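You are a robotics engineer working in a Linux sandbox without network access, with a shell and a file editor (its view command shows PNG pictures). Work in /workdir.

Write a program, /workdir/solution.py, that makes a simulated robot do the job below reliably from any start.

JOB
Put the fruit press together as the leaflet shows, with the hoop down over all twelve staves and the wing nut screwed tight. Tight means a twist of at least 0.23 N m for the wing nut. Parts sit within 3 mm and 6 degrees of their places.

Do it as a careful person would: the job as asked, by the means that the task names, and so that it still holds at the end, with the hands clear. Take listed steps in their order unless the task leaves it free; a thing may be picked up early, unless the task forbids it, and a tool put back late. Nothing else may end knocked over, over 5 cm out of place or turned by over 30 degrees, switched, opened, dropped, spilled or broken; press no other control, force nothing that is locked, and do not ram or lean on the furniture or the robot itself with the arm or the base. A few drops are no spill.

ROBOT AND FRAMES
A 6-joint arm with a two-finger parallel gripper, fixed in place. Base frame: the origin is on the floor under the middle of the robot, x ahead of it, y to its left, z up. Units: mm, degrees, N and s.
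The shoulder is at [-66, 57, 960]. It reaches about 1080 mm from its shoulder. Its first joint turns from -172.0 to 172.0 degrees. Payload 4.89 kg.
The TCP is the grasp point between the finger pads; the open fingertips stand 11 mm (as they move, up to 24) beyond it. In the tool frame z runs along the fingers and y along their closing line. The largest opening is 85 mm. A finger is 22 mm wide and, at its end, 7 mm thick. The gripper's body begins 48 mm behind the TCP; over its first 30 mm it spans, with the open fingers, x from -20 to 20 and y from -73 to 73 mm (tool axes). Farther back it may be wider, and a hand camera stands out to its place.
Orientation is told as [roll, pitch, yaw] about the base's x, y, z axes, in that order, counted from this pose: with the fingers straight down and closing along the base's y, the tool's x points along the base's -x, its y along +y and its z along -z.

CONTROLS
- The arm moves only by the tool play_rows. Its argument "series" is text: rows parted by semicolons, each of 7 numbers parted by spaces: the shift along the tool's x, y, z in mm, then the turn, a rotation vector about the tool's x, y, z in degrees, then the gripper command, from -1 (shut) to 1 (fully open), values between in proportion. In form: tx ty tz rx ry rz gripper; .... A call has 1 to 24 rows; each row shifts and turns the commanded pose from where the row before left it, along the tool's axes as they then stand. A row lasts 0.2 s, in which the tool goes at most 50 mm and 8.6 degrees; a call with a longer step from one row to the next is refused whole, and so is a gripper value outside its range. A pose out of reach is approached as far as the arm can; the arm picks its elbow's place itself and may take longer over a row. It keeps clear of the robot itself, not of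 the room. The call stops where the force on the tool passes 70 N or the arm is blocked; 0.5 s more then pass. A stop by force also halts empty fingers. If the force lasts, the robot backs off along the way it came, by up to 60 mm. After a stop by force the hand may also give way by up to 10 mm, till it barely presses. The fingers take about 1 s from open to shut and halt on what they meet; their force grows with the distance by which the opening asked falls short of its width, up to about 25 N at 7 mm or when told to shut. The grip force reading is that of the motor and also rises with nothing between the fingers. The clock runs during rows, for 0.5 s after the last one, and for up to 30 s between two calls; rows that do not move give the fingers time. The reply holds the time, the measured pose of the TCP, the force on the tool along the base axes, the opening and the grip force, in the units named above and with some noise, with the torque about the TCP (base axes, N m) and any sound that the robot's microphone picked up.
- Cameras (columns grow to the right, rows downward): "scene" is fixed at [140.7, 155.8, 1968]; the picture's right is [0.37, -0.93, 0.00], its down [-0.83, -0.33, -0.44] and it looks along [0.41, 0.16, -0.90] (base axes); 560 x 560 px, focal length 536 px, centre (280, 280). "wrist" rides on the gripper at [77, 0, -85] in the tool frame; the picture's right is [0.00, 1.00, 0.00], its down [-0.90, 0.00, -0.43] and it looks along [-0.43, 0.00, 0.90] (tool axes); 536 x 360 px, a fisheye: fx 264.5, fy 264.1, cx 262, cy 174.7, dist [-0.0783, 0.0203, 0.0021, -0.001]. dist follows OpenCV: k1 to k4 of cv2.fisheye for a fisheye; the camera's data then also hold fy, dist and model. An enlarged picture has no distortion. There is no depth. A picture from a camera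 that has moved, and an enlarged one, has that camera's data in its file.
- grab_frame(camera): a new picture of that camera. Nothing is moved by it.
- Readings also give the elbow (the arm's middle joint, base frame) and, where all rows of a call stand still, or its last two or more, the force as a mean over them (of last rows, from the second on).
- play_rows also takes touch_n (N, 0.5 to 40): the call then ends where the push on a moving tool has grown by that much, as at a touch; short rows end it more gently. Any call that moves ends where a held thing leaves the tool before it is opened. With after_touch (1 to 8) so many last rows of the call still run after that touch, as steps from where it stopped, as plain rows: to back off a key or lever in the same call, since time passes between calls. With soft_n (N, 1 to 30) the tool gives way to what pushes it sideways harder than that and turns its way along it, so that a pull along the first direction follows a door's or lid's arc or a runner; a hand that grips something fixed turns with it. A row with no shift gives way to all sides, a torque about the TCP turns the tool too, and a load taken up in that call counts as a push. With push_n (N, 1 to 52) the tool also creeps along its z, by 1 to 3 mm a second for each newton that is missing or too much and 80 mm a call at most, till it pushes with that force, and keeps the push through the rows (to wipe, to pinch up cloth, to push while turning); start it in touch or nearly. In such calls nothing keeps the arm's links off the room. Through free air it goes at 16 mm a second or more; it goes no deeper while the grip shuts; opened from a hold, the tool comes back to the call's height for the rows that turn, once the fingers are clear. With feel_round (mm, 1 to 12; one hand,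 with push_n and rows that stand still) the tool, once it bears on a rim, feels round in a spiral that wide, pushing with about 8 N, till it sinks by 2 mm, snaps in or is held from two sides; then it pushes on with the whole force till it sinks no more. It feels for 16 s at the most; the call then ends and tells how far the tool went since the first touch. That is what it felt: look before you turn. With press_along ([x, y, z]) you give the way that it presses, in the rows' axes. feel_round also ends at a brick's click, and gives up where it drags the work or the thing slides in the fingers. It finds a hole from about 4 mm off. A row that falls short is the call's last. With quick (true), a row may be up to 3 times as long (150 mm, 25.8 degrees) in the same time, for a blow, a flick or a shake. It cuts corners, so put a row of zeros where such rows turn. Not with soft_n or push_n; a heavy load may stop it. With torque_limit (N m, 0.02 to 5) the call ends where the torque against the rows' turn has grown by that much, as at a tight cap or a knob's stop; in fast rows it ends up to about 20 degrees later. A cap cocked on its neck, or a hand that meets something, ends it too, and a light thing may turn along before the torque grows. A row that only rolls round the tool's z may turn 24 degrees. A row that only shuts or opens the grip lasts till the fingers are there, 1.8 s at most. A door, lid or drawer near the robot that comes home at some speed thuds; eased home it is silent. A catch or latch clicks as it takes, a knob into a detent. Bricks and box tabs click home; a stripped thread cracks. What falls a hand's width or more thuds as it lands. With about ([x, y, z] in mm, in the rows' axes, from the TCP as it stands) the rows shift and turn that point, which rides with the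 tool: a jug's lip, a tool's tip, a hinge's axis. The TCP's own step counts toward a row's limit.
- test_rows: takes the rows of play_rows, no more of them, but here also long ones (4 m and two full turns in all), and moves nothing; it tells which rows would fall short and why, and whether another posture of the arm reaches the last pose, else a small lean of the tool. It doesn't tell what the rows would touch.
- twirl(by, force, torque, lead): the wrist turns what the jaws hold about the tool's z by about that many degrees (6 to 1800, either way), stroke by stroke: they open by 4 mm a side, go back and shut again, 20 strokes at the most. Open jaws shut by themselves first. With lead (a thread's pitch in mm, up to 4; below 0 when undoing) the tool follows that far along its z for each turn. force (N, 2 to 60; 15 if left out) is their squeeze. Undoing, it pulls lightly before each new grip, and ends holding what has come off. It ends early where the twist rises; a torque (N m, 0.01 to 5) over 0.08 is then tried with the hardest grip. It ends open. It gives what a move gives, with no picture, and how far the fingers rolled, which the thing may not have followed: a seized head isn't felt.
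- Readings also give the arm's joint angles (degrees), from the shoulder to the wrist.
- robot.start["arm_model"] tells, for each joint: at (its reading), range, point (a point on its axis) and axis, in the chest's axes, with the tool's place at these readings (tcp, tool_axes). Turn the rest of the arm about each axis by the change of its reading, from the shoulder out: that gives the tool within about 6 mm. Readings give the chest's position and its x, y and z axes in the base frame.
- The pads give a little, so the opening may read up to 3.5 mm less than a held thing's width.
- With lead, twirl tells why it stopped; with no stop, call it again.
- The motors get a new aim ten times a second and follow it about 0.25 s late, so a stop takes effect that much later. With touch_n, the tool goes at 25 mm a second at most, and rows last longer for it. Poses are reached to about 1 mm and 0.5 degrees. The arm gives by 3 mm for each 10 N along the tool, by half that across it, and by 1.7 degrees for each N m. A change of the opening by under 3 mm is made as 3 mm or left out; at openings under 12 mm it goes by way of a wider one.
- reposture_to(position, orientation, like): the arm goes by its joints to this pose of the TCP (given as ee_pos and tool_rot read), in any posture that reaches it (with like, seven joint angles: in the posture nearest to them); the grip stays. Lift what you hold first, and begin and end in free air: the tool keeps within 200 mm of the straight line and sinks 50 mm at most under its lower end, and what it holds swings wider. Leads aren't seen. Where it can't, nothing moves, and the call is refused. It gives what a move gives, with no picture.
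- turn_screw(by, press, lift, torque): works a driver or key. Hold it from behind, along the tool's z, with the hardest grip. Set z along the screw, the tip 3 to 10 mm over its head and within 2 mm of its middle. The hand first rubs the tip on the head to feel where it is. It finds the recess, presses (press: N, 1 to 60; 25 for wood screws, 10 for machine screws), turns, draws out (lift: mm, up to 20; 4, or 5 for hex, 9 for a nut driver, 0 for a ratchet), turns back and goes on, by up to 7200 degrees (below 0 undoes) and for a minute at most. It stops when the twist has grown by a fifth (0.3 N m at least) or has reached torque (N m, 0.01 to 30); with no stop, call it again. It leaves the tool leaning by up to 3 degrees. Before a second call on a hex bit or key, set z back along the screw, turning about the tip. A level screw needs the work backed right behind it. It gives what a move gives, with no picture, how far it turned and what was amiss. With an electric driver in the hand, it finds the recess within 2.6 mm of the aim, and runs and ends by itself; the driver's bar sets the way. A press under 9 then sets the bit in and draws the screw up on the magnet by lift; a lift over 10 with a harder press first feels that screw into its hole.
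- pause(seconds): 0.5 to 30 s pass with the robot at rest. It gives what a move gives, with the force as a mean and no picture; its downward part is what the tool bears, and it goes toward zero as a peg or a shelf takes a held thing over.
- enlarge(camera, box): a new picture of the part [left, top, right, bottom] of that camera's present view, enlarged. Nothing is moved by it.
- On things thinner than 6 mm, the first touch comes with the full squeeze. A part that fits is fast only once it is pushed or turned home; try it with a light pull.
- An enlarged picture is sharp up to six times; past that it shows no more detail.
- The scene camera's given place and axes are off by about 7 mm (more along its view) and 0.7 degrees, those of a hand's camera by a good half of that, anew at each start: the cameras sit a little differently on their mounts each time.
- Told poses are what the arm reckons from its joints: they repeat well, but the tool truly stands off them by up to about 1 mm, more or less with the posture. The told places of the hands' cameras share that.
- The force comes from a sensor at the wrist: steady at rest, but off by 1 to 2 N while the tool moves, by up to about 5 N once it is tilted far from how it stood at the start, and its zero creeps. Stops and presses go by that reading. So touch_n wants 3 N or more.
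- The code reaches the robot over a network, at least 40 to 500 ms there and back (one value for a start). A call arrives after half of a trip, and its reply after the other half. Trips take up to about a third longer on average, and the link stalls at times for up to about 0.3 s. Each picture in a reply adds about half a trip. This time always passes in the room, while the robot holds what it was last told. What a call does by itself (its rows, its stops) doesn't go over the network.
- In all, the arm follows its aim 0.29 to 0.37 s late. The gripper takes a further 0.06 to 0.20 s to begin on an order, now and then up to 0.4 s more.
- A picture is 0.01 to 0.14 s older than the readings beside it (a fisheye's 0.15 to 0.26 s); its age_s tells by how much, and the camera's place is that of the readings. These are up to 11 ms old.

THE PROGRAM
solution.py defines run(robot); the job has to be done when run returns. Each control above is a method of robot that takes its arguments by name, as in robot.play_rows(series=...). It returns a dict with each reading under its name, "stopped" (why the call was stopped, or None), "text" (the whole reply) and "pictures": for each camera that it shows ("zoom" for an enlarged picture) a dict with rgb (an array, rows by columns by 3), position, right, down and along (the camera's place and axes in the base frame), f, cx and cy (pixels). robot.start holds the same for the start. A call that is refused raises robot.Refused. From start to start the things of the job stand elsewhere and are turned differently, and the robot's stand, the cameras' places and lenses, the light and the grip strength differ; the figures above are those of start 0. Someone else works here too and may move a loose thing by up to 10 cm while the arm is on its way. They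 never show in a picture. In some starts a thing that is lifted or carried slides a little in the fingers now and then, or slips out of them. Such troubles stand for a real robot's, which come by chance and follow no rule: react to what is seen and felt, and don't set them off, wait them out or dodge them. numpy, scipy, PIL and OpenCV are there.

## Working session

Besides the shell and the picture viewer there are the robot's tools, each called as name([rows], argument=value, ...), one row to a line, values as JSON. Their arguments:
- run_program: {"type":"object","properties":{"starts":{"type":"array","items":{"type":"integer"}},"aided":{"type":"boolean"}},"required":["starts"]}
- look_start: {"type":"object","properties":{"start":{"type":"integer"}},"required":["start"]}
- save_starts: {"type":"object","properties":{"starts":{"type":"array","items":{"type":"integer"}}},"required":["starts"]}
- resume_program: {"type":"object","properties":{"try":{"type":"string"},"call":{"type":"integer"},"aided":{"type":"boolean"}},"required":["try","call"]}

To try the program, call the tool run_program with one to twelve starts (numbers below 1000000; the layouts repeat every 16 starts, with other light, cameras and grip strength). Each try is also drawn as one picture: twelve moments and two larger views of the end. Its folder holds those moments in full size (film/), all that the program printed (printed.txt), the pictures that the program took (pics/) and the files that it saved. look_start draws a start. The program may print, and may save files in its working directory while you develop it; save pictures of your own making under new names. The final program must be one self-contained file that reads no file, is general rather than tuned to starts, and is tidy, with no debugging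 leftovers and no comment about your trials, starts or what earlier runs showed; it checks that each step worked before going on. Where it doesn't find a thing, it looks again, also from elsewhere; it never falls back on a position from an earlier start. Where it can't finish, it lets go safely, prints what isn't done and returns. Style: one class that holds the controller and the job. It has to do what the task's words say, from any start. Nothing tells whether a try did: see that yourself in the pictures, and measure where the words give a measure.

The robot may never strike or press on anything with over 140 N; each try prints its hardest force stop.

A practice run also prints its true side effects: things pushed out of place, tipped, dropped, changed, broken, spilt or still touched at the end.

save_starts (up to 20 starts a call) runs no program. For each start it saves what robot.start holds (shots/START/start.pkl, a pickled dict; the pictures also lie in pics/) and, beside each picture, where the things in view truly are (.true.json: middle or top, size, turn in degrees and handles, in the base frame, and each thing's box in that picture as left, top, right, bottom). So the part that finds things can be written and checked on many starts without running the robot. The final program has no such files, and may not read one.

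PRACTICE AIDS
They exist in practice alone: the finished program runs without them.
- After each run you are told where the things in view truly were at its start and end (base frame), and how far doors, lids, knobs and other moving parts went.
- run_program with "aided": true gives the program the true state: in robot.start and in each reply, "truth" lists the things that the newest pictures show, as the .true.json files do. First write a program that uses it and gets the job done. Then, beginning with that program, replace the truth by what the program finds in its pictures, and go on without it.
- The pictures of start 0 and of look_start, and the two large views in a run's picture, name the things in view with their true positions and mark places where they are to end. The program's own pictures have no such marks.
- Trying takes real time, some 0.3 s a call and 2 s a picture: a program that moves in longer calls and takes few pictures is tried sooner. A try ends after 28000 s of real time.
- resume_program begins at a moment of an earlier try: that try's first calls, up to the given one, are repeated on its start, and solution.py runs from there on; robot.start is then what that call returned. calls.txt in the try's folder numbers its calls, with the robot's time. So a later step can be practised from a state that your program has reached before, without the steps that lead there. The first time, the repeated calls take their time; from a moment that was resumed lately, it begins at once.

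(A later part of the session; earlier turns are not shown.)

View /workdir/work/v.png

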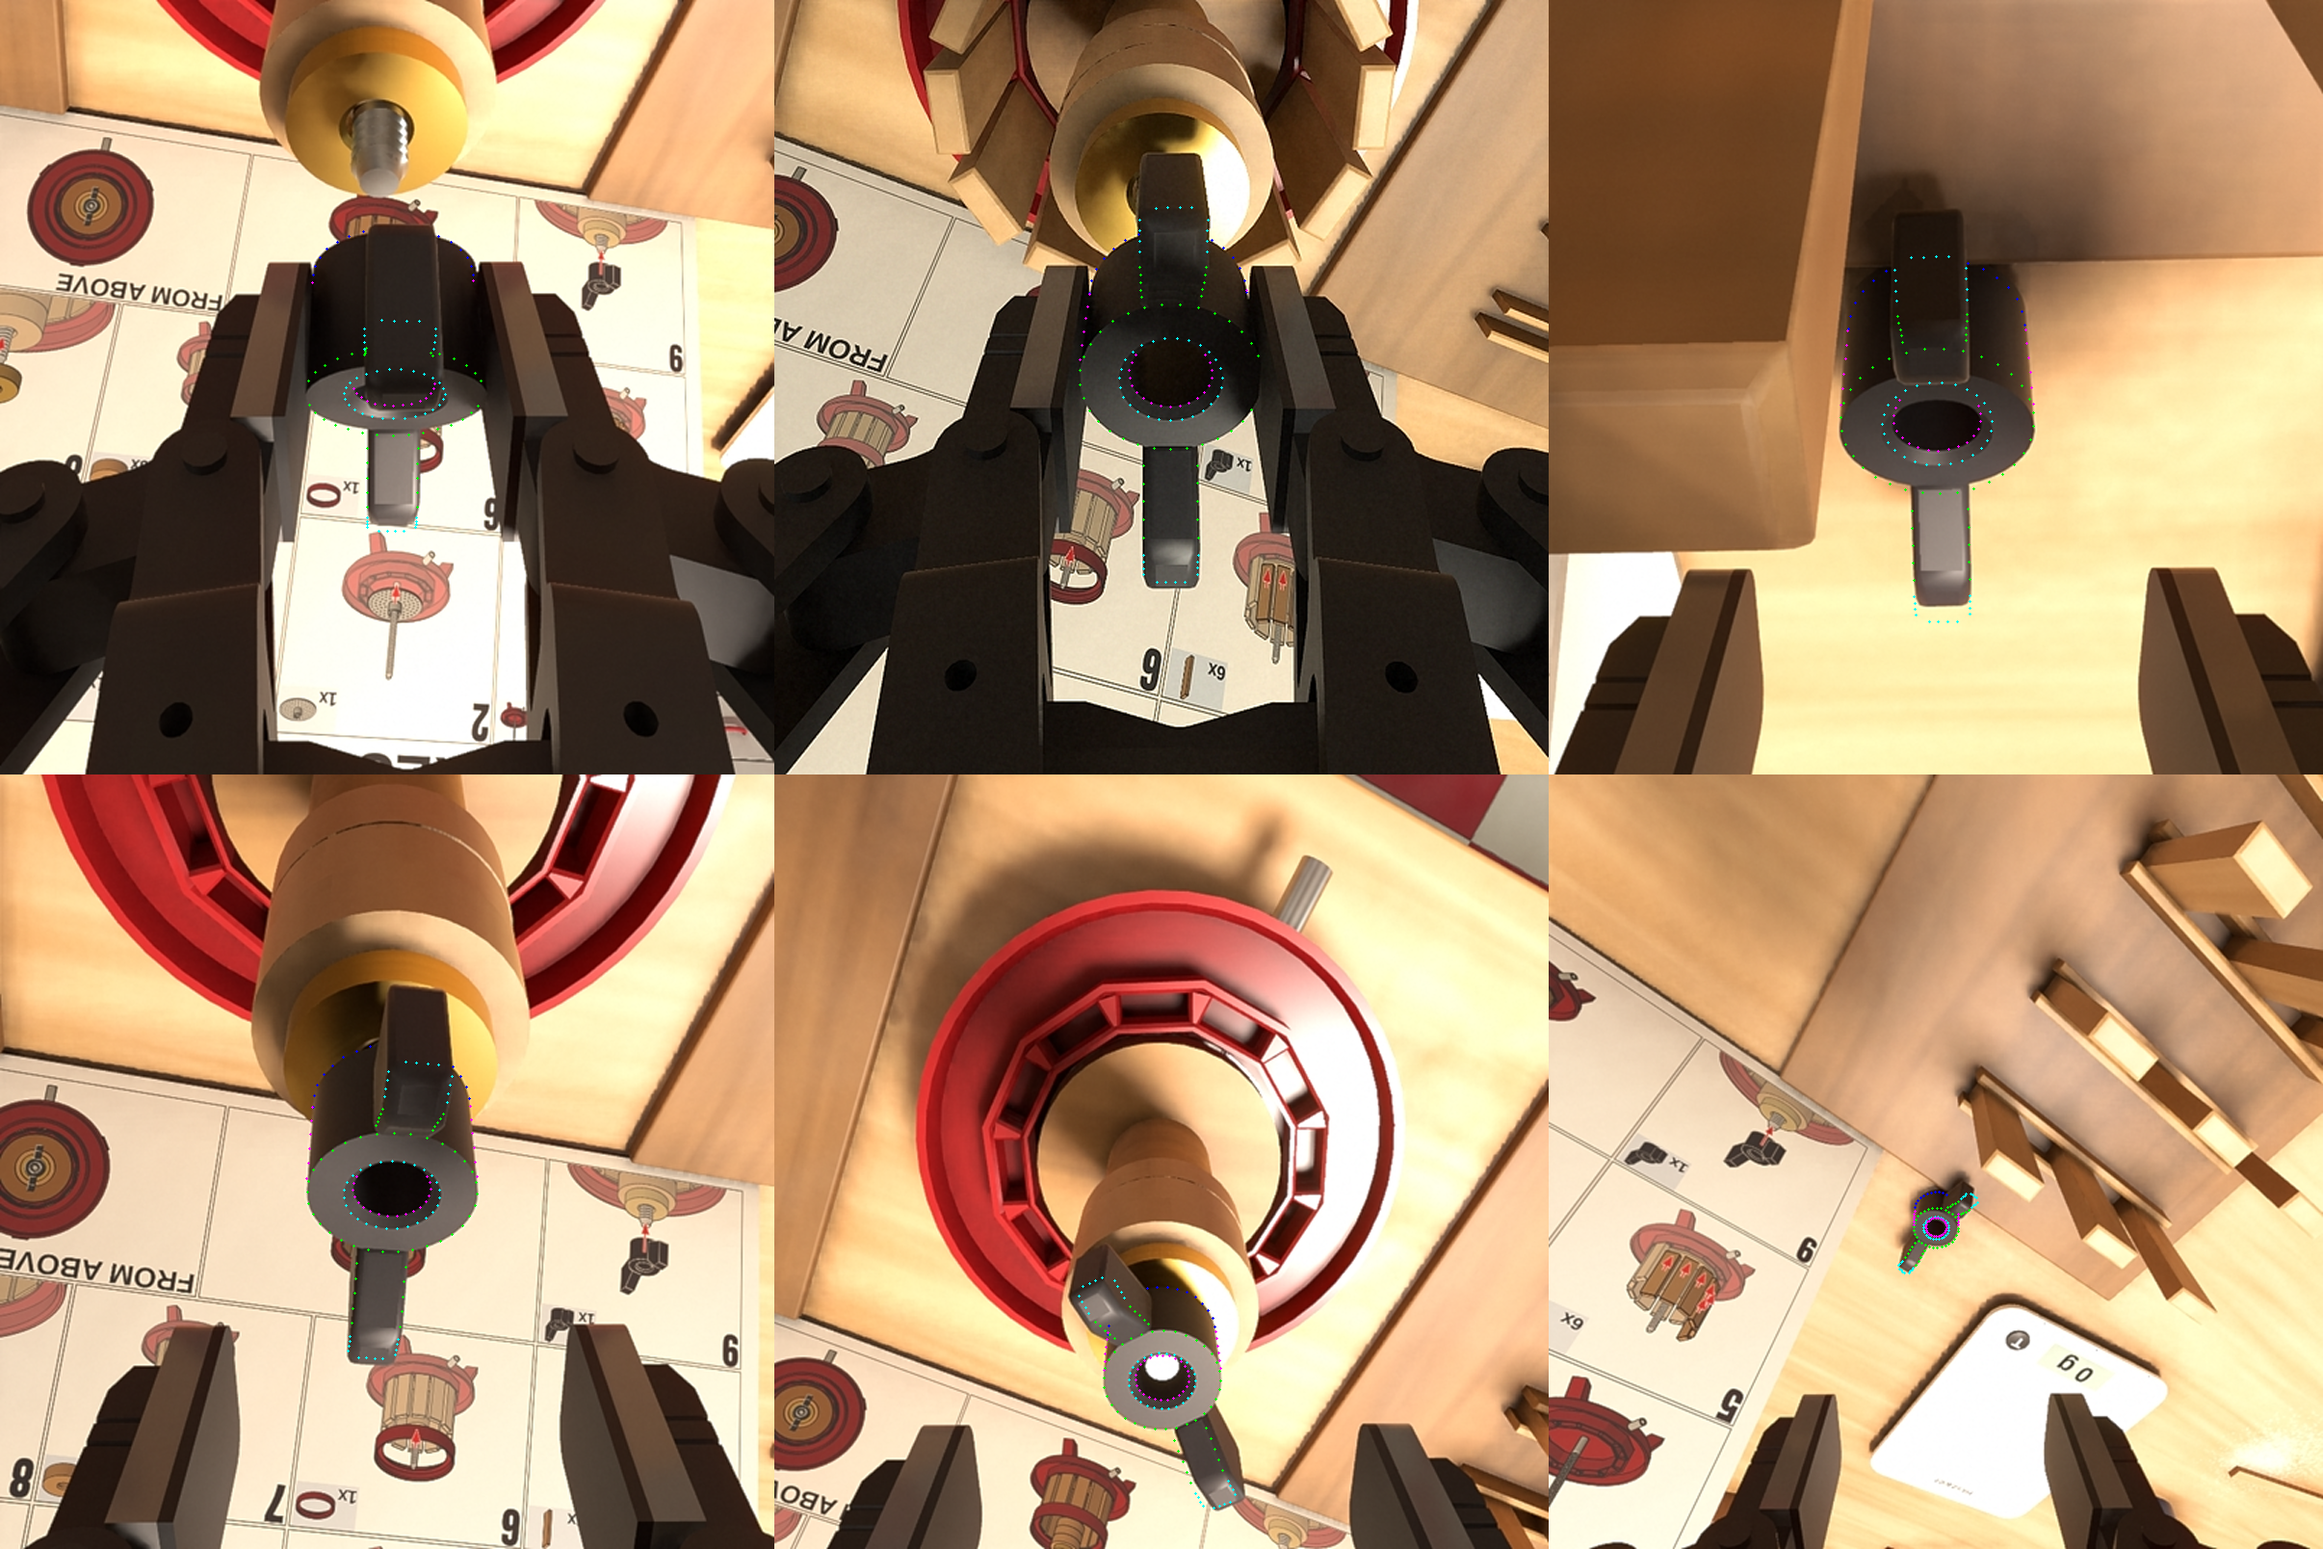

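resume_program(try="014_start1", call=119)

```text
start 1: the program ran to its end; ended at 611 s after 168 calls; force stops 0; side effects: none; picture: runs/016_start1/film.png
truly, at the start (base frame, mm): fruit press pan middle [570.0, 238.0, 1008.0], turned -93.0 degrees; beech stave middle [515.0, 612.0, 962.0], turned -90.0 degrees; beech stave middle [515.0, 555.0, 962.0], turned -90.0 degrees; beech stave middle [515.0, 498.0, 962.0], turned -90.0 degrees; beech stave middle [575.0, 612.0, 962.0], turned -90.0 degrees; beech stave middle [575.0, 555.0, 962.0], turned -90.0 degrees; beech stave middle [575.0, 498.0, 962.0], turned -90.0 degrees; beech stave middle [635.0, 612.0, 962.0], turned -90.0 degrees; beech stave middle [635.0, 555.0, 962.0], turned -90.0 degrees; beech stave middle [635.0, 498.0, 962.0], turned -90.0 degrees; beech stave middle [695.0, 612.0, 962.0], turned -90.0 degrees; beech stave middle [695.0, 555.0, 962.0], turned -90.0 degrees; beech stave middle [695.0, 498.0, 962.0], turned -90.0 degrees; strainer disc middle [517.0, 43.0, 919.0], turned -90.0 degrees; pressing ram middle [526.0, -102.0, 955.0], turned 77.0 degrees; basket hoop middle [673.0, -71.0, 924.0], turned -90.0 degrees
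truly, at the end (base frame, mm): fruit press pan middle [582.0, 247.0, 1008.0], turned -179.0 degrees; beech stave middle [515.0, 612.0, 962.0], turned -90.0 degrees; beech stave middle [515.0, 555.0, 962.0], turned -90.0 degrees; beech stave middle [515.0, 498.0, 962.0], turned -90.0 degrees; beech stave middle [575.0, 612.0, 962.0], turned -90.0 degrees; beech stave middle [575.0, 555.0, 962.0], turned -90.0 degrees; beech stave middle [575.0, 498.0, 962.0], turned -90.0 degrees; beech stave middle [635.0, 612.0, 962.0], turned -90.0 degrees; beech stave middle [635.0, 555.0, 962.0], turned -90.0 degrees; beech stave middle [635.0, 498.0, 962.0], turned -90.0 degrees; beech stave middle [695.0, 612.0, 962.0], turned -90.0 degrees; beech stave middle [695.0, 555.0, 962.0], turned -90.0 degrees; beech stave middle [695.0, 498.0, 962.0], turned -90.0 degrees; strainer disc middle [582.0, 236.0, 951.0], turned -144.0 degrees; pressing ram middle [582.0, 236.0, 990.0], turned 14.0 degrees; basket hoop middle [673.0, -71.0, 924.0], turned -90.0 degrees
37.3 Mz -0.10 F [-3.6 -1.6  0.4] w 27.7
back yaw -35.9 Mz -0.09 F [-2.3 -2.1 -0.1] w 27.7
back yaw -34.1 Mz -0.06 F [-2.5 -2.3 -0.5] w 27.7
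fwd yaw -36.6 Mz 0.19 F [-2.2 -3.6 -0.2] w 27.7
fwd yaw -39.5 Mz 0.20 F [-1.1 -3.9 -0.3] w 28.1
fwd yaw -42.6 Mz 0.19 F [-0.1 -3.6 -0.1] w 28.1
fwd yaw -45.4 Mz 0.41 F [-2.1 -2.4 -0.2] w 28.5
fwd yaw -48.0 Mz 0.55 F [-0.6 -0.9  1. ] w 28.5
fwd yaw -50.8 Mz 0.59 F [ 0.2 -2.3 -0.2] w 28.5
fwd yaw -53.8 Mz 0.71 F [-0.3 -0.4  0.1] w 28.5
fwd yaw -56.6 Mz 0.80 F [ 0.  -0.2  0.9] w 28.5
fwd yaw -59.6 Mz 0.77 F [-1.6  0.5 -0.3] w 28.5
fwd yaw -62.7 Mz 0.87 F [-0.9 -0.5  1.2] w 28.5
fwd yaw -65.5 Mz 0.81 F [ 1.4 -0.8 -0.5] w 28.5
fwd yaw -68.3 Mz 0.84 F [ 1.9 -0.9 -0.5] w 28.5
fwd yaw -71.7 Mz 0.86 F [-1.4 -0.6  1. ] w 28.5
fwd yaw -74.5 Mz 0.79 F [-1.   1.6 -0.3] w 28.5
fwd yaw -77.4 Mz 0.82 F [1.  0.3 0.1] w 28.5
fwd yaw -80.2 Mz 0.86 F [-0.6  0.   0.3] w 28.5
fwd yaw -83.3 Mz 0.92 F [-0.4 -0.7  1.3] w 28.5
fwd yaw -86.6 Mz 0.83 F [ 1.3 -0.4  0.6] w 28.5
fwd yaw -89.4 Mz 0.87 F [ 0.8 -0.5 -0.6] w 28.5
fwd yaw -92.3 Mz 0.89 F [-1.3  0.1  0.8] w 28.5
fwd yaw -95.7 Mz 0.90 F [ 1.2 -0.2  0.3] w 28.5
fwd yaw -98.4 Mz 0.93 F [ 0.5 -1.6  0.2] w 28.5
fwd yaw -101.3 Mz 0.97 F [ 0.2 -0.5  0.9] w 28.5
fwd yaw -104.5 Mz 0.85 F [ 2.3 -1.2  0.1] w 28.5
fwd yaw -107.2 Mz 0.80 F [ 0.9 -0.1 -0.2] w 28.5
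fwd yaw -110.5 Mz 0.96 F [ 0.9 -0.7  0.7] w 28.5
fwd yaw -113.6 Mz 0.97 F [ 0.2 -0.6  0.5] w 28.5
fwd yaw -116.4 Mz 0.84 F [ 0.8 -0.3 -0.6] w 28.5
fwd yaw -119.3 Mz 0.98 F [ 1.   0.1 -0.4] w 28.5
fwd yaw -122.5 Mz 0.97 F [ 0.1  0.4 -0.2] w 28.5
fwd yaw -125.5 Mz 0.95 F [-0.1 -0.3 -0.3] w 28.5
fwd yaw -128.3 Mz 0.79 F [ 1.9 -1.5 -0.9] w 28.5
fwd yaw -131.5 Mz 0.78 F [ 0.4 -0.4 -0.3] w 28.5
fwd yaw -134.5 Mz 0.95 F [ 1.  -0.3 -0.2] w 28.5
fwd yaw -137.5 Mz 0.82 F [ 0.2  2.3 -0.3] w 28.5
fwd yaw -140.4 Mz 0.95 F [-0.1  0.4 -0.2] w 28.5
fwd yaw -143.5 Mz 0.79 F [ 0.2 -1.2  0.5] w 28.5
fwd yaw -146.4 Mz 0.84 F [-0.8 -1.5  0.2] w 28.5
fwd yaw -149.7 Mz 0.80 F [ 0.2  0.2 -0.5] w 28.5
fwd yaw -152.5 Mz 0.83 F [-0.1 -1.4  0. ] w 28.5
fwd yaw -155.4 Mz 0.88 F [-0.4 -0.3  3.6] w 28.5
fwd yaw -158.7 Mz 0.79 F [-0.4 -1.   1.9] w 28.5
fwd yaw -161.5 Mz 0.92 F [0.9 0.9 2.5] w 28.5
fwd yaw -163.3 Mz 0.79 F [ 1.3  3.3 -0.6] w 28.5
fwd yaw -164.0 Mz 0.50 F [1.2 7.  0.8] w 28.5
  #287 track_pan(view8) = True  pan<581.8,237.0,900.4 y177.8 l0.0> s[0.57]
#287 sits(wing nut) = [0.53,<0.1,-0.1,-1.0 y-0.0 l0.0>]
END real 1062.7385292053223 sim 610.4 calls 287 pics 9
```

```bash
cd /workdir; cat runs/016_start1/printed.txt | cut -c1-170 | sed -n 15,90p
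```

```text
#135 t314 real40 > place(wing nut)
  #135 seat_yaw(wing nut) = 195
  #137 measure_held() = True s[0.46,0.42,0.25] moved<-0.7,2.1,0.6 y-1.1 l3.2>[-0.   3.2 -1.1] w28.1
  #138 track_pan(view5) = True  pan<580.6,238.1,900.5 y176.8 l0.0> s[0.81]
    #140 t324 play{'touch_n': 6} n4 ok=False <572.1,235.8,1137.1 y13.3 l18.4> err[-0.1 -0.2 21.9][0.  0.2 0.1] F[ 1.  -0.3  0.1] M[-0.02 0.10 0.05] w27.7
    #141 measure_held() = True s[0.50,0.18,0.18] moved<0.1,0.3,2.3 y0.0 l0.0>[ 0.  0. -0.] w27.7
  #141 lower(wing nut,195) = True gap9.2
#141 place(wing nut) = True
0.7572018847441792 <580.3,238.3,1108.7 y4.8 l0.2>
#146 t334 play{'touch_n': 5} n4 ok=True <580.1,239.2,1131.7 y4.9 l0.1> err[-0.2  0.9  0.5][ 0.1 -0.1  0.1] F[0.8 0.6 0.1] M[-0.07 0.09 0.02] w44.1
#148 t338 play{'torque_limit': 0.12} n8 ok=True <580.2,238.2,1131.5 y-85.1 l0.3> err[-0.1 -0.1  2.3][ 0.2 -0.2  0.1] F[ 3.5 -1.5  4.4] M[0.02 0.13 0.04] w28.1
stroke 0 True turn 90.00087266613235
#152 t350 play{'torque_limit': 0.12} n15 ok=True <580.3,237.0,1130.8 y-85.3 l0.1> err[ 0.  -1.3  1.6][ 0.1  0.  -0.1] F[ 5.3 -4.1  1.1] M[-0.16 0.14 0.03] w28.1
stroke 1 True turn 180.40069812673863
#156 t362 play{'torque_limit': 0.12} n15 ok=True <580.5,237.3,1131.1 y-84.8 l0.1> err[ 0.2 -1.   1.9][ 0.1 -0.1  0.4] F[ 1.3 -3.9  2. ] M[-0.09 0.00 0.04] w28.1
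stroke 2 True turn 179.8003490660276
#160 t374 play{'torque_limit': 0.12} n15 ok=True <580.4,236.8,1131.3 y-85.3 l0.1> err[ 0.1 -1.5  2.1][ 0.1  0.  -0.1] F[ 1.3 -3.8  1.6] M[-0.04 0.01 0.05] w28.1
stroke 3 True turn 180.20000000000005
#164 t385 play{'torque_limit': 0.12} n15 ok=True <580.4,237.4,1131.6 y-85.1 l0.2> err[ 0.1 -0.9  2.4][0.1 0.2 0.1] F[ 1.1 -3.4  2.3] M[-0.08 -0.01 0.03] w28.1
stroke 4 True turn 180.09965093450404
#168 t398 play{'torque_limit': 0.12} n15 ok=True <580.2,237.2,1131.9 y-85.3 l0.3> err[-0.1 -1.1  2.7][ 0.2  0.2 -0.1] F[ 4.2 -4.8  2. ] M[0.02 0.07 0.02] w28.1
stroke 5 True turn 180.1984292124456
#172 t410 play{'torque_limit': 0.12} n15 ok=True <580.3,237.3,1132.4 y-85.2 l0.1> err[ 0.  -1.   3.2][0.1 0.1 0. ] F[ 3.5 -5.2  1.8] M[-0.04 -0.05 0.02] w28.1
stroke 6 True turn 180.1996509339724
#176 t423 play{'torque_limit': 0.12} n15 ok=True <580.3,237.2,1132.6 y-85.3 l0.4> err[ 0.  -1.1  3.4][ 0.1  0.4 -0.1] F[ 3.5 -3.7  1.8] M[-0.15 0.05 0.02] w28.1
stroke 7 True turn 180.2998254701762
#180 t436 play{'torque_limit': 0.12} n15 ok=True <580.3,237.1,1132.7 y-85.4 l0.2> err[ 0.  -1.2  3.5][ 0.1  0.2 -0.2] F[ 1.3 -3.7  2.3] M[0.00 0.07 0.03] w28.1
stroke 8 True turn 180.49965093450407
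#184 t449 play{'torque_limit': 0.12} n15 ok=True <580.3,237.1,1133.3 y-85.5 l0.1> err[ 0.  -1.2  4.1][ 0.1  0.1 -0.3] F[ 3.8 -4.3  1.7] M[-0.12 0.09 0.04] w28.1
stroke 9 True turn 180.59999999999997
#188 t460 play{'torque_limit': 0.12} n15 ok=True <580.3,237.1,1133.9 y-85.2 l0.1> err[ 0.  -1.2  4.7][ 0.1 -0.1  0. ] F[ 1.1 -4.1  1.8] M[-0.06 -0.02 0.03] w28.1
stroke 10 True turn 180.29930187857792
#192 t472 play{'torque_limit': 0.12} n15 ok=True <580.3,237.4,1133.5 y-85.2 l0.1> err[ 0.  -0.9  4.3][ 0.1 -0.   0. ] F[ 3.4 -4.7  1.9] M[-0.12 -0.04 0.03] w28.1
stroke 11 True turn 180.3003490670909
      #196 play_rows stopped=stopped in row 9: the torque grew by the amount asked; the commanded pose is now the measured one {}
#196 t482 play{'torque_limit': 0.12} n15 ok=False <579.9,238.0,1134.5 y9.6 l0.2> err[-0.4 -0.3  5.3][ 0.2 -0.1 94.8] F[-3.6 -1.9  0.2] M[0.02 0.16 -0.10] w27.7
stroke 12 False turn 85.19999999840502
stop yaw 9.6 Mz -0.10 F [-3.6 -1.9  0.2] w 27.7
open yaw 9.7 Mz 0.01 F [ 0.7 -0.1 -0.1] w 36.5
shut yaw 9.7 Mz -0.05 F [ 0.7 -0.5  0. ] w 27.7
fwd yaw 8.2 Mz 0.03 F [-3.3 -0.8 -0.1] w 27.7
fwd yaw 6.1 Mz 0.01 F [-3.2 -1.6 -0.1] w 27.7
fwd yaw 4.0 Mz 0.03 F [ 0.  -0.4  0.6] w 27.4
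fwd yaw 1.9 Mz -0.01 F [ 0.1 -0.3 -0.2] w 27.4
fwd yaw 0.2 Mz -0.01 F [ 1.   0.3 -0.4] w 27.0
fwd yaw -1.9 Mz 0.10 F [ 0.5 -0.3  0. ] w 27.0
fwd yaw -3.7 Mz 0.13 F [ 0.4 -0.4 -0.4] w 27.0
fwd yaw -5.8 Mz 0.16 F [-0.2 -0.9 -0.2] w 27.0
fwd yaw -7.5 Mz 0.16 F [-0.3 -0.5  0.1] w 27.0
fwd yaw -9.5 Mz 0.14 F [ 0.6 -0.4  0.1] w 26.2
fwd yaw -11.5 Mz 0.17 F [ 0.2 -0.6 -0.1] w 26.2
fwd yaw -13.5 Mz 0.24 F [ 0.3 -0.2  0.3] w 26.2
fwd yaw -15.3 Mz 0.23 F [ 0.4 -0.2 -0.4] w 27.0
fwd yaw -17.5 Mz 0.31 F [ 0.6 -0.7 -0.2] w 27.0
fwd yaw -19.3 Mz 0.33 F [ 0.8 -0.1 -0.5] w 27.0
fwd yaw -21.3 Mz 0.31 F [-0.4  0.   0.7] w 27.0
fwd yaw -23.4 Mz 0.31 F [ 0.2  0.  -0.2] w 27.0
fwd yaw -25.5 Mz 0.29 F [ 0.7 -0.7 -0.6] w 27.4
fwd yaw -27.5 Mz 0.25 F [-0.3 -3.3 -0.3] w 27.4
fwd yaw -29.3 Mz 0.23 F [ 0.3 -3.  -0.5] w 27.7
fwd yaw -31.6 Mz 0.25 F [-1.2 -3.9  0.7] w 27.7
fwd yaw -33.4 Mz 0.25 F [ 0.3 -3.3  0.1] w 27.7
fwd yaw -35.4 Mz 0.20 F [-0.5 -3.1  0.2] w 28.1
fwd yaw -37.5 Mz 0.18 F [ 0.5 -3.8 -0.1] w 28.1
fwd yaw -39.7 Mz 0.19 F [ 1.3 -4.1 -0.3] w 28.1
fwd yaw -41.4 Mz 0.32 F [-1.6 -2.3  0.1] w 28.1
fwd yaw -43.3 Mz 0.40 F [-2.  -2.1 -0.3] w 28.5
fwd yaw -45.3 Mz 0.50 F [-1.6 -3.4 -0.5] w 28.5
hold yaw -45.5 Mz 0.32 F [-0.4 -2.4 -0.5] w 28.1
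open yaw -45.4 Mz 0.00 F [ 0.8 -0.2 -0.9] w 36.9
shut yaw -45.2 Mz 0.15 F [ 0.9 -0.3 -0.6] w 28.1
back yaw -44.9 Mz -0.10 F [-1.1 -2.6 -0.1] w 28.1
back yaw -43.3 Mz -0.16 F [-0.9 -3.2  0.3] w 28.1
back yaw -41.7 Mz -0.13 F [-2.3 -2.5 -0.1] w 28.1
back yaw -40.0 Mz -0.02 F [-5.1 -1.2  0.3] w 28.1
back yaw -38.8 Mz -0.10 F [-4.1 -0.9  0.4] w 28.1
```

```bash
cd /workdir && wc -l src/*.py && cat src/a_vision.py
```

```text
  410 src/a_vision.py
  615 src/b_robot.py
  102 src/dev.py
 1127 total
"""Puts the fruit press together in the leaflet's order.

Every part is found by fitting its outline to pictures of the hand camera, which is first
calibrated on the pan. A part is measured again in the fingers before it is set in, and is
lowered by touch. The hand leans, so that the tall spindle passes beside its palm.

Lengths are in mm and angles in degrees. Poses are 4 x 4 matrices; a part's frame lies in the
middle of its underside, with z along its axis.
"""
from functools import lru_cache
from types import SimpleNamespace

import cv2
import numpy as np
from scipy.ndimage import maximum_filter
from scipy.spatial.transform import Rotation

# ---------------------------------------------------------------------------------- shapes

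PAN_FLOOR, SOCKET_TOP, SPINDLE_TOP = 42.0, 62.0, 216.5
SOCKET_RADIUS = 62.0
BOARD = 10.0


def shape(height, radius, solids, circles=(), sides=(), lines=()):
    """A part's model. Solids are rings (r0, r1, z0, z1) or boxes (x0, x1, y0, y1, z0, z1); its
    outline is made of circles (r, z), cylinder sides (r, z0, z1) and groups of straight lines."""
    return SimpleNamespace(height=height, radius=radius, solids=solids, circles=circles,
                           sides=sides, lines=lines)


def at_each_socket(*lines):
    """Lines given for one socket, repeated for all twelve."""
    return [Rotation.from_euler("z", angle, degrees=True).apply(line)
            for angle in range(0, 360, 30) for line in lines]


def rectangle(x, y, z):
    return [[(-x, s * y, z), (x, s * y, z)] for s in (-1, 1)] + \
           [[(s * x, -y, z), (s * x, y, z)] for s in (-1, 1)]


SHAPES = {
    "pan": shape(
        SPINDLE_TOP, 102,
        [(0, 101, 28, PAN_FLOOR), (98.2, 101.4, 28, 55), (54.8, 55.8, 28, 61), (69.5, 71, 28, 61.4), (0, 5.5, 28, 216.1)],
        circles=[(101.8, 55.8), (97.7, 55.8), (4, SPINDLE_TOP)], sides=[(5.7, 150, 208)],
        lines=[at_each_socket([(r, -12, z), (r, 12, z)])
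               for r, z in ((53.5, 62), (56.6, 60.4), (67.4, 60.4), (71.4, 62))]
        + [at_each_socket(*[[(58, y, 60.4), (66, y, 60.4)] for y in (-13.4, 13.4)])]),
    "spout": shape(
        48, 128, [(100, 128, -5, 5, 37, 47)],
        lines=[[[(104, y, 42), (126, y, 42)]] for y in (-6, 6)] + [[[(128, -5, 45), (128, 5, 45)]]]),
    "strainer": shape(
        19, 51, [(7, 51, 0, 3), (7, 12, 0, 19)],
        circles=[(51, 3), (12, 19), (7.7, 19)], sides=[(12, 5, 17)]),
    "ram": shape(
        90, 50, [(7, 50, 0, 18.3), (7, 21, 0, 90)],
        circles=[(50, 18.3), (21, 90), (8.7, 90), (6.6, 88)], sides=[(21, 25, 85)]),
    "stave": shape(
        105, 14, [(-12.6, 12.6, -4.6, 4.6, 0.4, 104.6)],
        lines=[rectangle(12.7, 4.7, 104.7), rectangle(12.7, 4.7, 0.3),
               [[(x, y, 22), (x, y, 102)] for x in (-12.8, 12.8) for y in (-4.9, 4.9)]]),
    "hoop": shape(
        28, 74, [(69.5, 74, 0, 27.4), (60, 74, 13, 15)],
        circles=[(74, 28), (71.7, 28), (69.2, 25.5), (59.7, 15)]),
    "block": shape(
        18, 27, [(7.5, 27, 0, 18)],
        circles=[(27, 18), (8.7, 18), (6.7, 16)], sides=[(27, 3, 15)]),
    "washer": shape(
        10, 20, [(7.3, 20, 0, 10)],
        circles=[(20, 10), (8, 10), (6.8, 8.6)], sides=[(20, 2, 8)]),
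    "nut": shape(
        33, 34, [(7, 14, 0, 22.5), (14, 33.5, -4, 4, 8, 22.5), (-33.5, -14, -4, 4, 8, 22.5),
                 (25, 33.5, -4, 4, 20, 30.4), (-33.5, -25, -4, 4, 20, 30.4)],
        circles=[(13.9, 22.5), (7.9, 22.5), (6.4, 21), (14.1, 0.3)], sides=[(14.1, 2, 20)],
        lines=[[[(s * 15, y, 23), (s * 26, y, 31)] for s in (-1, 1) for y in (-4.3, 4.3)],
               [[(s * 27, y, 31), (s * 33, y, 31)] for s in (-1, 1) for y in (-4.3, 4.3)]
               + [[(s * 34, -3, 31), (s * 34, 3, 31)] for s in (-1, 1)]]),
}


# -------------------------------------------------------------------------------- geometry

def turn(vector):
    return cv2.Rodrigues(np.radians(np.array(vector, float)))[0]


def turn_vector(rotation):
    return Rotation.from_matrix(rotation).as_rotvec(degrees=True)


def frame(position=(0, 0, 0), rotation=np.eye(3)):
    pose = np.eye(4)
    pose[:3, :3], pose[:3, 3] = rotation, position
    return pose


def upright(position, yaw=0.0):
    return frame(position, turn([0, 0, yaw]))


def shifted(pose, by):
    return frame(by) @ pose


def nudged(pose, step):
    """The pose after a shift and a turn along its own axes."""
    return pose @ frame(step[:3], turn(step[3:]))


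def inverse(pose):
    return frame(-pose[:3, :3].T @ pose[:3, 3], pose[:3, :3].T)


def carry(pose, points):
    return np.asarray(points, float) @ pose[:3, :3].T + pose[:3, 3]


def yaw_of(pose):
    return np.degrees(np.arctan2(-pose[0, 1], pose[1, 1]))


def lean_of(pose):
    return np.degrees(np.arccos(np.clip(pose[2, 2], -1, 1)))


def wrap(angle, period=360.0):
    return (angle + period / 2) % period - period / 2


def apart(a, b):
    """The level distance between two poses."""
    return np.linalg.norm(a[:2, 3] - b[:2, 3])


def distance(bodies, points):
    """The signed distance of each point from the nearest of the bodies, given as (pose, solids)."""
    nearest = np.full(points.shape[:-1], np.inf)
    for pose, solids in bodies:
        x, y, z = np.moveaxis(carry(inverse(pose), points), -1, 0)
        for solid in solids:
            along = (np.hypot(x, y), z) if len(solid) == 4 else (x, y, z)
            bounds = [-np.inf, *solid[1:]] if len(solid) == 4 and solid[0] == 0 else solid
            gaps = np.array([np.maximum(low - v, v - high)
                             for v, low, high in zip(along, bounds[::2], bounds[1::2])])
            outside = np.sqrt((np.maximum(gaps, 0) ** 2).sum(0))
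            nearest = np.minimum(nearest, outside + np.minimum(gaps.max(0), 0))
    return nearest


def skin(solids, spacing=8.0):
    """Points over the surfaces of the solids."""
    def steps(low, high):
        return np.linspace(low, high, int(np.ceil((high - low) / spacing)) + 1)

    points = []
    for solid in solids:
        if len(solid) == 4:
            angles = steps(0, 2 * np.pi * solid[1]) / solid[1]
            points += [(solid[1] * np.cos(a), solid[1] * np.sin(a), z)
                       for a in angles for z in steps(*solid[2:])]
        else:
            grid = np.stack(np.meshgrid(*map(steps, solid[::2], solid[1::2])), -1).reshape(-1, 3)
            points += list(grid[((grid == solid[::2]) | (grid == solid[1::2])).any(1)])
    return np.array(points)


# --------------------------------------------------------------------------------- pictures

def make_view(picture, mount=None, blockers=()):
    """A picture with its camera's pose; mount corrects the told pose, blockers hide things."""
    told = frame(picture["position"], np.c_[picture["right"], picture["down"], picture["along"]])
    image = cv2.GaussianBlur(np.sqrt(picture["rgb"].astype(np.float32)) * 16, (0, 0), 0.8)
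    return SimpleNamespace(
        rgb=picture["rgb"], image=image, field=edge_field(image), told=told, blockers=blockers,
        pose=told if mount is None else nudged(told, mount), f=picture["f"],
        centre=np.array([picture["cx"], picture["cy"]]), lens=picture.get("dist"))


def project(view, points, camera=None):
    local = carry(inverse(view.pose if camera is None else camera), points)
    flat = local[..., :2] / np.maximum(local[..., 2:], 1.0)
    if view.lens is not None:
        spread = np.linalg.norm(flat, axis=-1, keepdims=True) + 1e-9
        angle = np.arctan(spread)
        flat = flat / spread * angle * np.polyval([*view.lens[::-1], 1], angle ** 2)
    return flat * view.f + view.centre


def pixel_size(view, point):
    return np.linalg.norm(point - view.pose[:3, 3]) / view.f


def in_picture(view, pixels, margin=3):
    size = np.array(view.rgb.shape[1::-1])
    return ((pixels > margin) & (pixels < size - 1 - margin)).all(-1)


def sample(image, pixels):
    grid = np.atleast_3d(pixels) if pixels.ndim == 3 else pixels[:, None]
    values = cv2.remap(image, grid.astype(np.float32), None, cv2.INTER_LINEAR,
                       borderMode=cv2.BORDER_REPLICATE)
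    return values if pixels.ndim == 3 else values[:, 0]


def edge_field(image):
    """Per pixel, the doubled direction of the colour gradient, of length 0 (flat) to 1 (an edge)."""
    gx, gy = (cv2.Sobel(image, cv2.CV_32F, *order, scale=1 / 8) for order in ((1, 0), (0, 1)))
    field = np.dstack([(gx * gx - gy * gy).sum(2), 2 * (gx * gy).sum(2)])
    square = np.linalg.norm(field, axis=2, keepdims=True) + 1e-6
    return field / (square + max(2.0, 6 * float(np.median(square))))


def doubled(normals):
    return np.stack([normals[..., 0] ** 2 - normals[..., 1] ** 2,
                     2 * normals[..., 0] * normals[..., 1]], -1)


@lru_cache(maxsize=None)
def fixed_outline(kind):
    """Rows of point, direction and group number along a part's circles and lines."""
    rows = []
    for group, (r, z) in enumerate(SHAPES[kind].circles):
        for a in np.linspace(0, 2 * np.pi, int(20 + r), endpoint=False):
            rows.append([r * np.cos(a), r * np.sin(a), z, -np.sin(a), np.cos(a), 0, group])
    for group, lines in enumerate(SHAPES[kind].lines, len(SHAPES[kind].circles)):
        for start, end in np.array(lines, float):
            length = np.linalg.norm(end - start)
            count = int(2.5 + length / 6) if kind == "pan" else int(3 + length / 5)
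            rows += [[*(start + (end - start) * (i + 0.5) / count), *(end - start) / length, group]
                     for i in range(count)]
    return np.array(rows)


def outline(view, kind, pose, others=()):
    """The points, directions and groups of the part's outline that the view can see."""
    eye = carry(inverse(pose), view.pose[:3, 3])
    rows = [fixed_outline(kind)]
    for r, z0, z1 in SHAPES[kind].sides:
        if np.hypot(*eye[:2]) > 1.5 * r:
            for side in (-1, 1):
                a = np.arctan2(eye[1], eye[0]) + side * np.arccos(r / np.hypot(*eye[:2]))
                rows.append([[r * np.cos(a), r * np.sin(a), z, 0, 0, 1, rows[0][-1, 6] + 1]
                             for z in np.linspace(z0, z1, int(3 + (z1 - z0) / 5))])
    rows = np.vstack(rows)
    rows = rows[in_picture(view, project(view, carry(pose, rows[:, :3])))]
    points = carry(pose, rows[:, :3])
    rays = view.pose[:3, 3] - points
    lengths = np.linalg.norm(rays, axis=1)
    near = np.cumsum(np.linspace(0.8, 7, 44))[:, None, None] * rays / lengths[:, None] + points
    seen = distance([(pose, SHAPES[kind].solids)], near).min(0, initial=1) > -0.05
    others = [body for body in others if apart(body[0], pose) < 260]
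    seen &= distance(others, near).min(0, initial=9) > 1.0
    if view.blockers:
        far = np.minimum(np.linspace(40, 160, 25)[:, None], lengths) / lengths
        seen &= distance(view.blockers, view.pose[:3, 3] - far[..., None] * rays).min(0, initial=9) > 0.3
    return rows[seen, :3], rows[seen, 3:6], rows[seen, 6].astype(int)


def traced(view, pose, points, directions):
    """Where outline points lie in the picture, and the outline's normals there."""
    pixels = project(view, carry(pose, points))
    along = project(view, carry(pose, points + 0.5 * directions)) - pixels
    along /= np.linalg.norm(along, axis=-1, keepdims=True) + 1e-9
    return pixels, np.stack([-along[..., 1], along[..., 0]], -1)


def nearest_edges(view, pixels, normals, reach):
    """For each pixel, the offset along its normal to the likeliest edge, and whether one is there."""
    offsets = np.arange(-np.ceil(reach) - 1.5, np.ceil(reach) + 1.6, 0.5)
    along = np.c_[-normals[:, 1], normals[:, 0]]
    profile = sum(sample(view.image, (pixels + k * along)[:, None] + offsets[:, None] * normals[:, None])
                  for k in (-1.5, 0, 1.5)) / 3
    slope = np.linalg.norm(profile[:, 2:] - profile[:, :-2], axis=2)
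    before, here, after = slope[:, :-2], slope[:, 1:-1], slope[:, 2:]
    offsets = offsets[2:-2]
    merit = np.where((here >= before) & (here > after) & (here > 2),
                     np.sqrt(here) * np.exp(-(offsets / reach) ** 2), 0)
    rows, best = np.arange(len(pixels)), merit.argmax(1)
    before, here, after = before[rows, best], here[rows, best], after[rows, best]
    fine = 0.25 * (before - after) / np.minimum(before - 2 * here + after, -1e-6)
    return offsets[best] + fine, merit[rows, best] > 0


def support(views, kind, pose, others=()):
    """How well the pictures show the part's outline at this pose: about 0 (not) to 1 (fully)."""
    values, groups = [], []
    for view in views:
        points, directions, group = outline(view, kind, pose, others)
        if len(points):
            pixels, normals = traced(view, pose, points, directions)
            offset, found = nearest_edges(view, pixels, normals, 1.5)
            close = found * np.exp(-(offset / max(1.0, 0.6 / pixel_size(view, pose[:3, 3]))) ** 2)
            there = pixels + (found * offset)[:, None] * normals
            values.append(close * (sample(view.field, there) * doubled(normals)).sum(1))
            groups.append(group)
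    if sum(map(len, values)) < 16:
        return 0.0
    values, groups = np.concatenate(values), np.concatenate(groups)
    weights = 1 / np.sqrt(np.bincount(groups)[groups])
    return float(np.average(values, weights=weights))


def fit(views, kind, pose, spread, others=(), start=np.zeros(6), pivot=np.zeros(3), mount=None,
        reaches=(2.0, 1.2, 0.7, 0.5)):
    """Draws the part's outline onto the pictures' edges, beginning one step (start) from the pose.
    spread is the doubt about the pose along and about its own axes, which go through the pivot.
    With mount, the camera's mount is fitted too, in place."""
    spread = np.r_[spread, [5, 5, 5, 0.5, 0.5, 0.5] if mount is not None else np.zeros(6)]
    free = np.flatnonzero(spread)
    state = np.r_[start, np.zeros(6) if mount is None else mount]

    def pose_at(state):
        return nudged(pose @ frame(pivot), state[:6]) @ frame(-pivot)

    def pixels_at(view, points, state):
        camera = None if mount is None else nudged(view.told, state[6:])
        return project(view, carry(pose_at(state), points), camera)

    outlines = [outline(view, kind, pose_at(state), others) for view in views]
    for reach in reaches:
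        slopes, misses = [np.zeros((0, len(free)))], [np.zeros(0)]
        for view, (points, directions, _) in zip(views, outlines):
            if len(points) < 6:
                continue
            pixels, normals = traced(view, pose_at(state), points, directions)
            pixel = pixel_size(view, carry(pose, points.mean(0)))
            offset, found = nearest_edges(view, pixels, normals, max(1.3, reach / pixel))
            moved = [((pixels_at(view, points, state + 0.01 * np.eye(12)[i]) - pixels) * normals).sum(1)
                     for i in free]
            slopes.append(np.array(moved).T[found] * pixel / 0.01)
            misses.append(offset[found] * pixel)
        slopes, misses, step = np.vstack(slopes), np.concatenate(misses), np.zeros(len(free))
        for scale in reach * np.array([1, 0.6, 0.4, 0.3, 0.3]):
            weighted = slopes.T / (1 + ((misses - slopes @ step) / scale) ** 2) / 0.5 ** 2
            step = np.linalg.solve(weighted @ slopes + np.diag(spread[free] ** -2.0),
                                   weighted @ misses - state[free] / spread[free] ** 2)
        state[free] += step
        if mount is not None:
            mount[:] = state[6:]
            for view in views:
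                view.pose = nudged(view.told, mount)
    return pose_at(state)


def refine(views, kind, pose, spread, others=(), pivot=np.zeros(3), tries=2):
    """The part's pose and its support, searched for within 2.5 spreads of the given pose."""
    spread = np.array(spread, float)
    lever = np.sqrt(((fixed_outline(kind)[:, None, :3] - pivot) ** 2 * (1 - np.eye(3))).sum(2).max(0))
    travel = 2.5 * spread * np.r_[1, 1, 1, np.radians(lever)]
    grain = next(g for g in np.arange(0.6, 9, 0.2) if np.prod(2 * (travel // g) + 1) < 5000)
    axes = [np.arange(-n, n + 1) * 2.5 * s / max(n, 1) for n, s in zip(travel // grain, spread)]
    steps = np.stack(np.meshgrid(*axes, indexing="ij"), -1).reshape(-1, 6)
    rotations = Rotation.from_rotvec(steps[:, 3:], degrees=True).as_matrix()
    scores = -0.004 * ((steps / np.maximum(spread, 1e-6)) ** 2).sum(1)
    for view in views:
        points, directions, groups = outline(view, kind, pose, others)
        keep = slice(None, None, len(points) // 150 + 1)
        points, directions, groups = points[keep], directions[keep], groups[keep]
        if len(points) > 5:
            normals = traced(view, pose, points, directions)[1]
            moved = (points - pivot) @ rotations.transpose(0, 2, 1) + pivot + steps[:, None, :3]
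            field = cv2.GaussianBlur(view.field, (0, 0), 0.4 * grain / pixel_size(view, pose[:3, 3]))
            meeting = (sample(field, project(view, carry(pose, moved))) * doubled(normals)).sum(2)
            scores += np.average(meeting, 1, 1 / np.sqrt(np.bincount(groups)[groups])) / len(views)
    scores = scores.reshape([len(axis) for axis in axes])
    peaks = np.flatnonzero(scores == maximum_filter(scores, 3))
    fits = [fit(views, kind, pose, spread, others, steps[i], pivot, reaches=(grain, 0.8, 0.6, 0.5))
            for i in peaks[np.argsort(-scores.flat[peaks])][:tries]]
    return max(((support(views, kind, found, others), found) for found in fits), key=lambda item: item[0])


def plan_view(view, centre, half, z, pixel):
    """The picture as seen from straight above on the level z; rows run along x, columns along y."""
    steps = np.arange(-half, half, pixel)
    grid = np.stack(np.meshgrid(centre[0] + steps, centre[1] + steps, [z], indexing="ij"), -1)[:, :, 0]
    pixels = project(view, grid)
    coarse = pixel / pixel_size(view, [*centre[:2], z])
    image = cv2.GaussianBlur(view.image, (0, 0), 0.4 * coarse) if coarse > 1.5 else view.image
    return sample(image, pixels), in_picture(view, pixels), grid


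def scan(view, kind, centre, half, levels, yaws=(0.0,), pixel=1.2, count=6):
    """The likeliest upright poses of a part on the given levels, as (score, pose), best first."""
    rows = fixed_outline(kind)
    rows = rows[(np.abs(rows[:, 5]) < 0.7) & (rows[:, 2] > 1) & (rows[:, 2] < 200)]
    heights = np.where(rows[:, 5] == 0, rows[:, 2], np.round(rows[:, 2] / 6) * 6)
    weights = 1 / np.sqrt(np.bincount(rows[:, 6].astype(int))[rows[:, 6].astype(int)])
    size = int(np.hypot(rows[:, 0], rows[:, 1]).max() / pixel) + 2
    found = []
    for level in levels:
        scores = np.zeros(len(yaws), object)
        for z in np.unique(heights):
            image, valid, grid = plan_view(view, centre, half + size * pixel, level + z, pixel)
            field = cv2.GaussianBlur(edge_field(image) * valid[..., None], (0, 0), 0.6)
            layer = heights == z
            for i, yaw in enumerate(yaws):
                spots = np.rint(rows[layer, :3] @ turn([0, 0, yaw]).T / pixel).astype(int) + size
                normals = (rows[layer, 3:6] @ turn([0, 0, yaw]).T)[:, :2] * [1, -1]
                normals /= np.linalg.norm(normals, axis=1, keepdims=True)
                kernel = np.zeros((2 * size + 1, 2 * size + 1, 2), np.float32)
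                np.add.at(kernel, (spots[:, 0], spots[:, 1]), doubled(normals) * weights[layer, None])
                scores[i] = scores[i] + cv2.matchTemplate(field, kernel, cv2.TM_CCORR)
        scores = np.array(list(scores)) / weights.sum()
        best = scores.max(0)
        for i, j in np.argwhere((best == maximum_filter(best, int(14 / pixel))) & (best > 0.15)):
            found.append((float(best[i, j]), upright([*grid[i + size, j + size, :2], level],
                                                     yaws[scores[:, i, j].argmax()])))
    return sorted(found, key=lambda item: -item[0])[:count]
```

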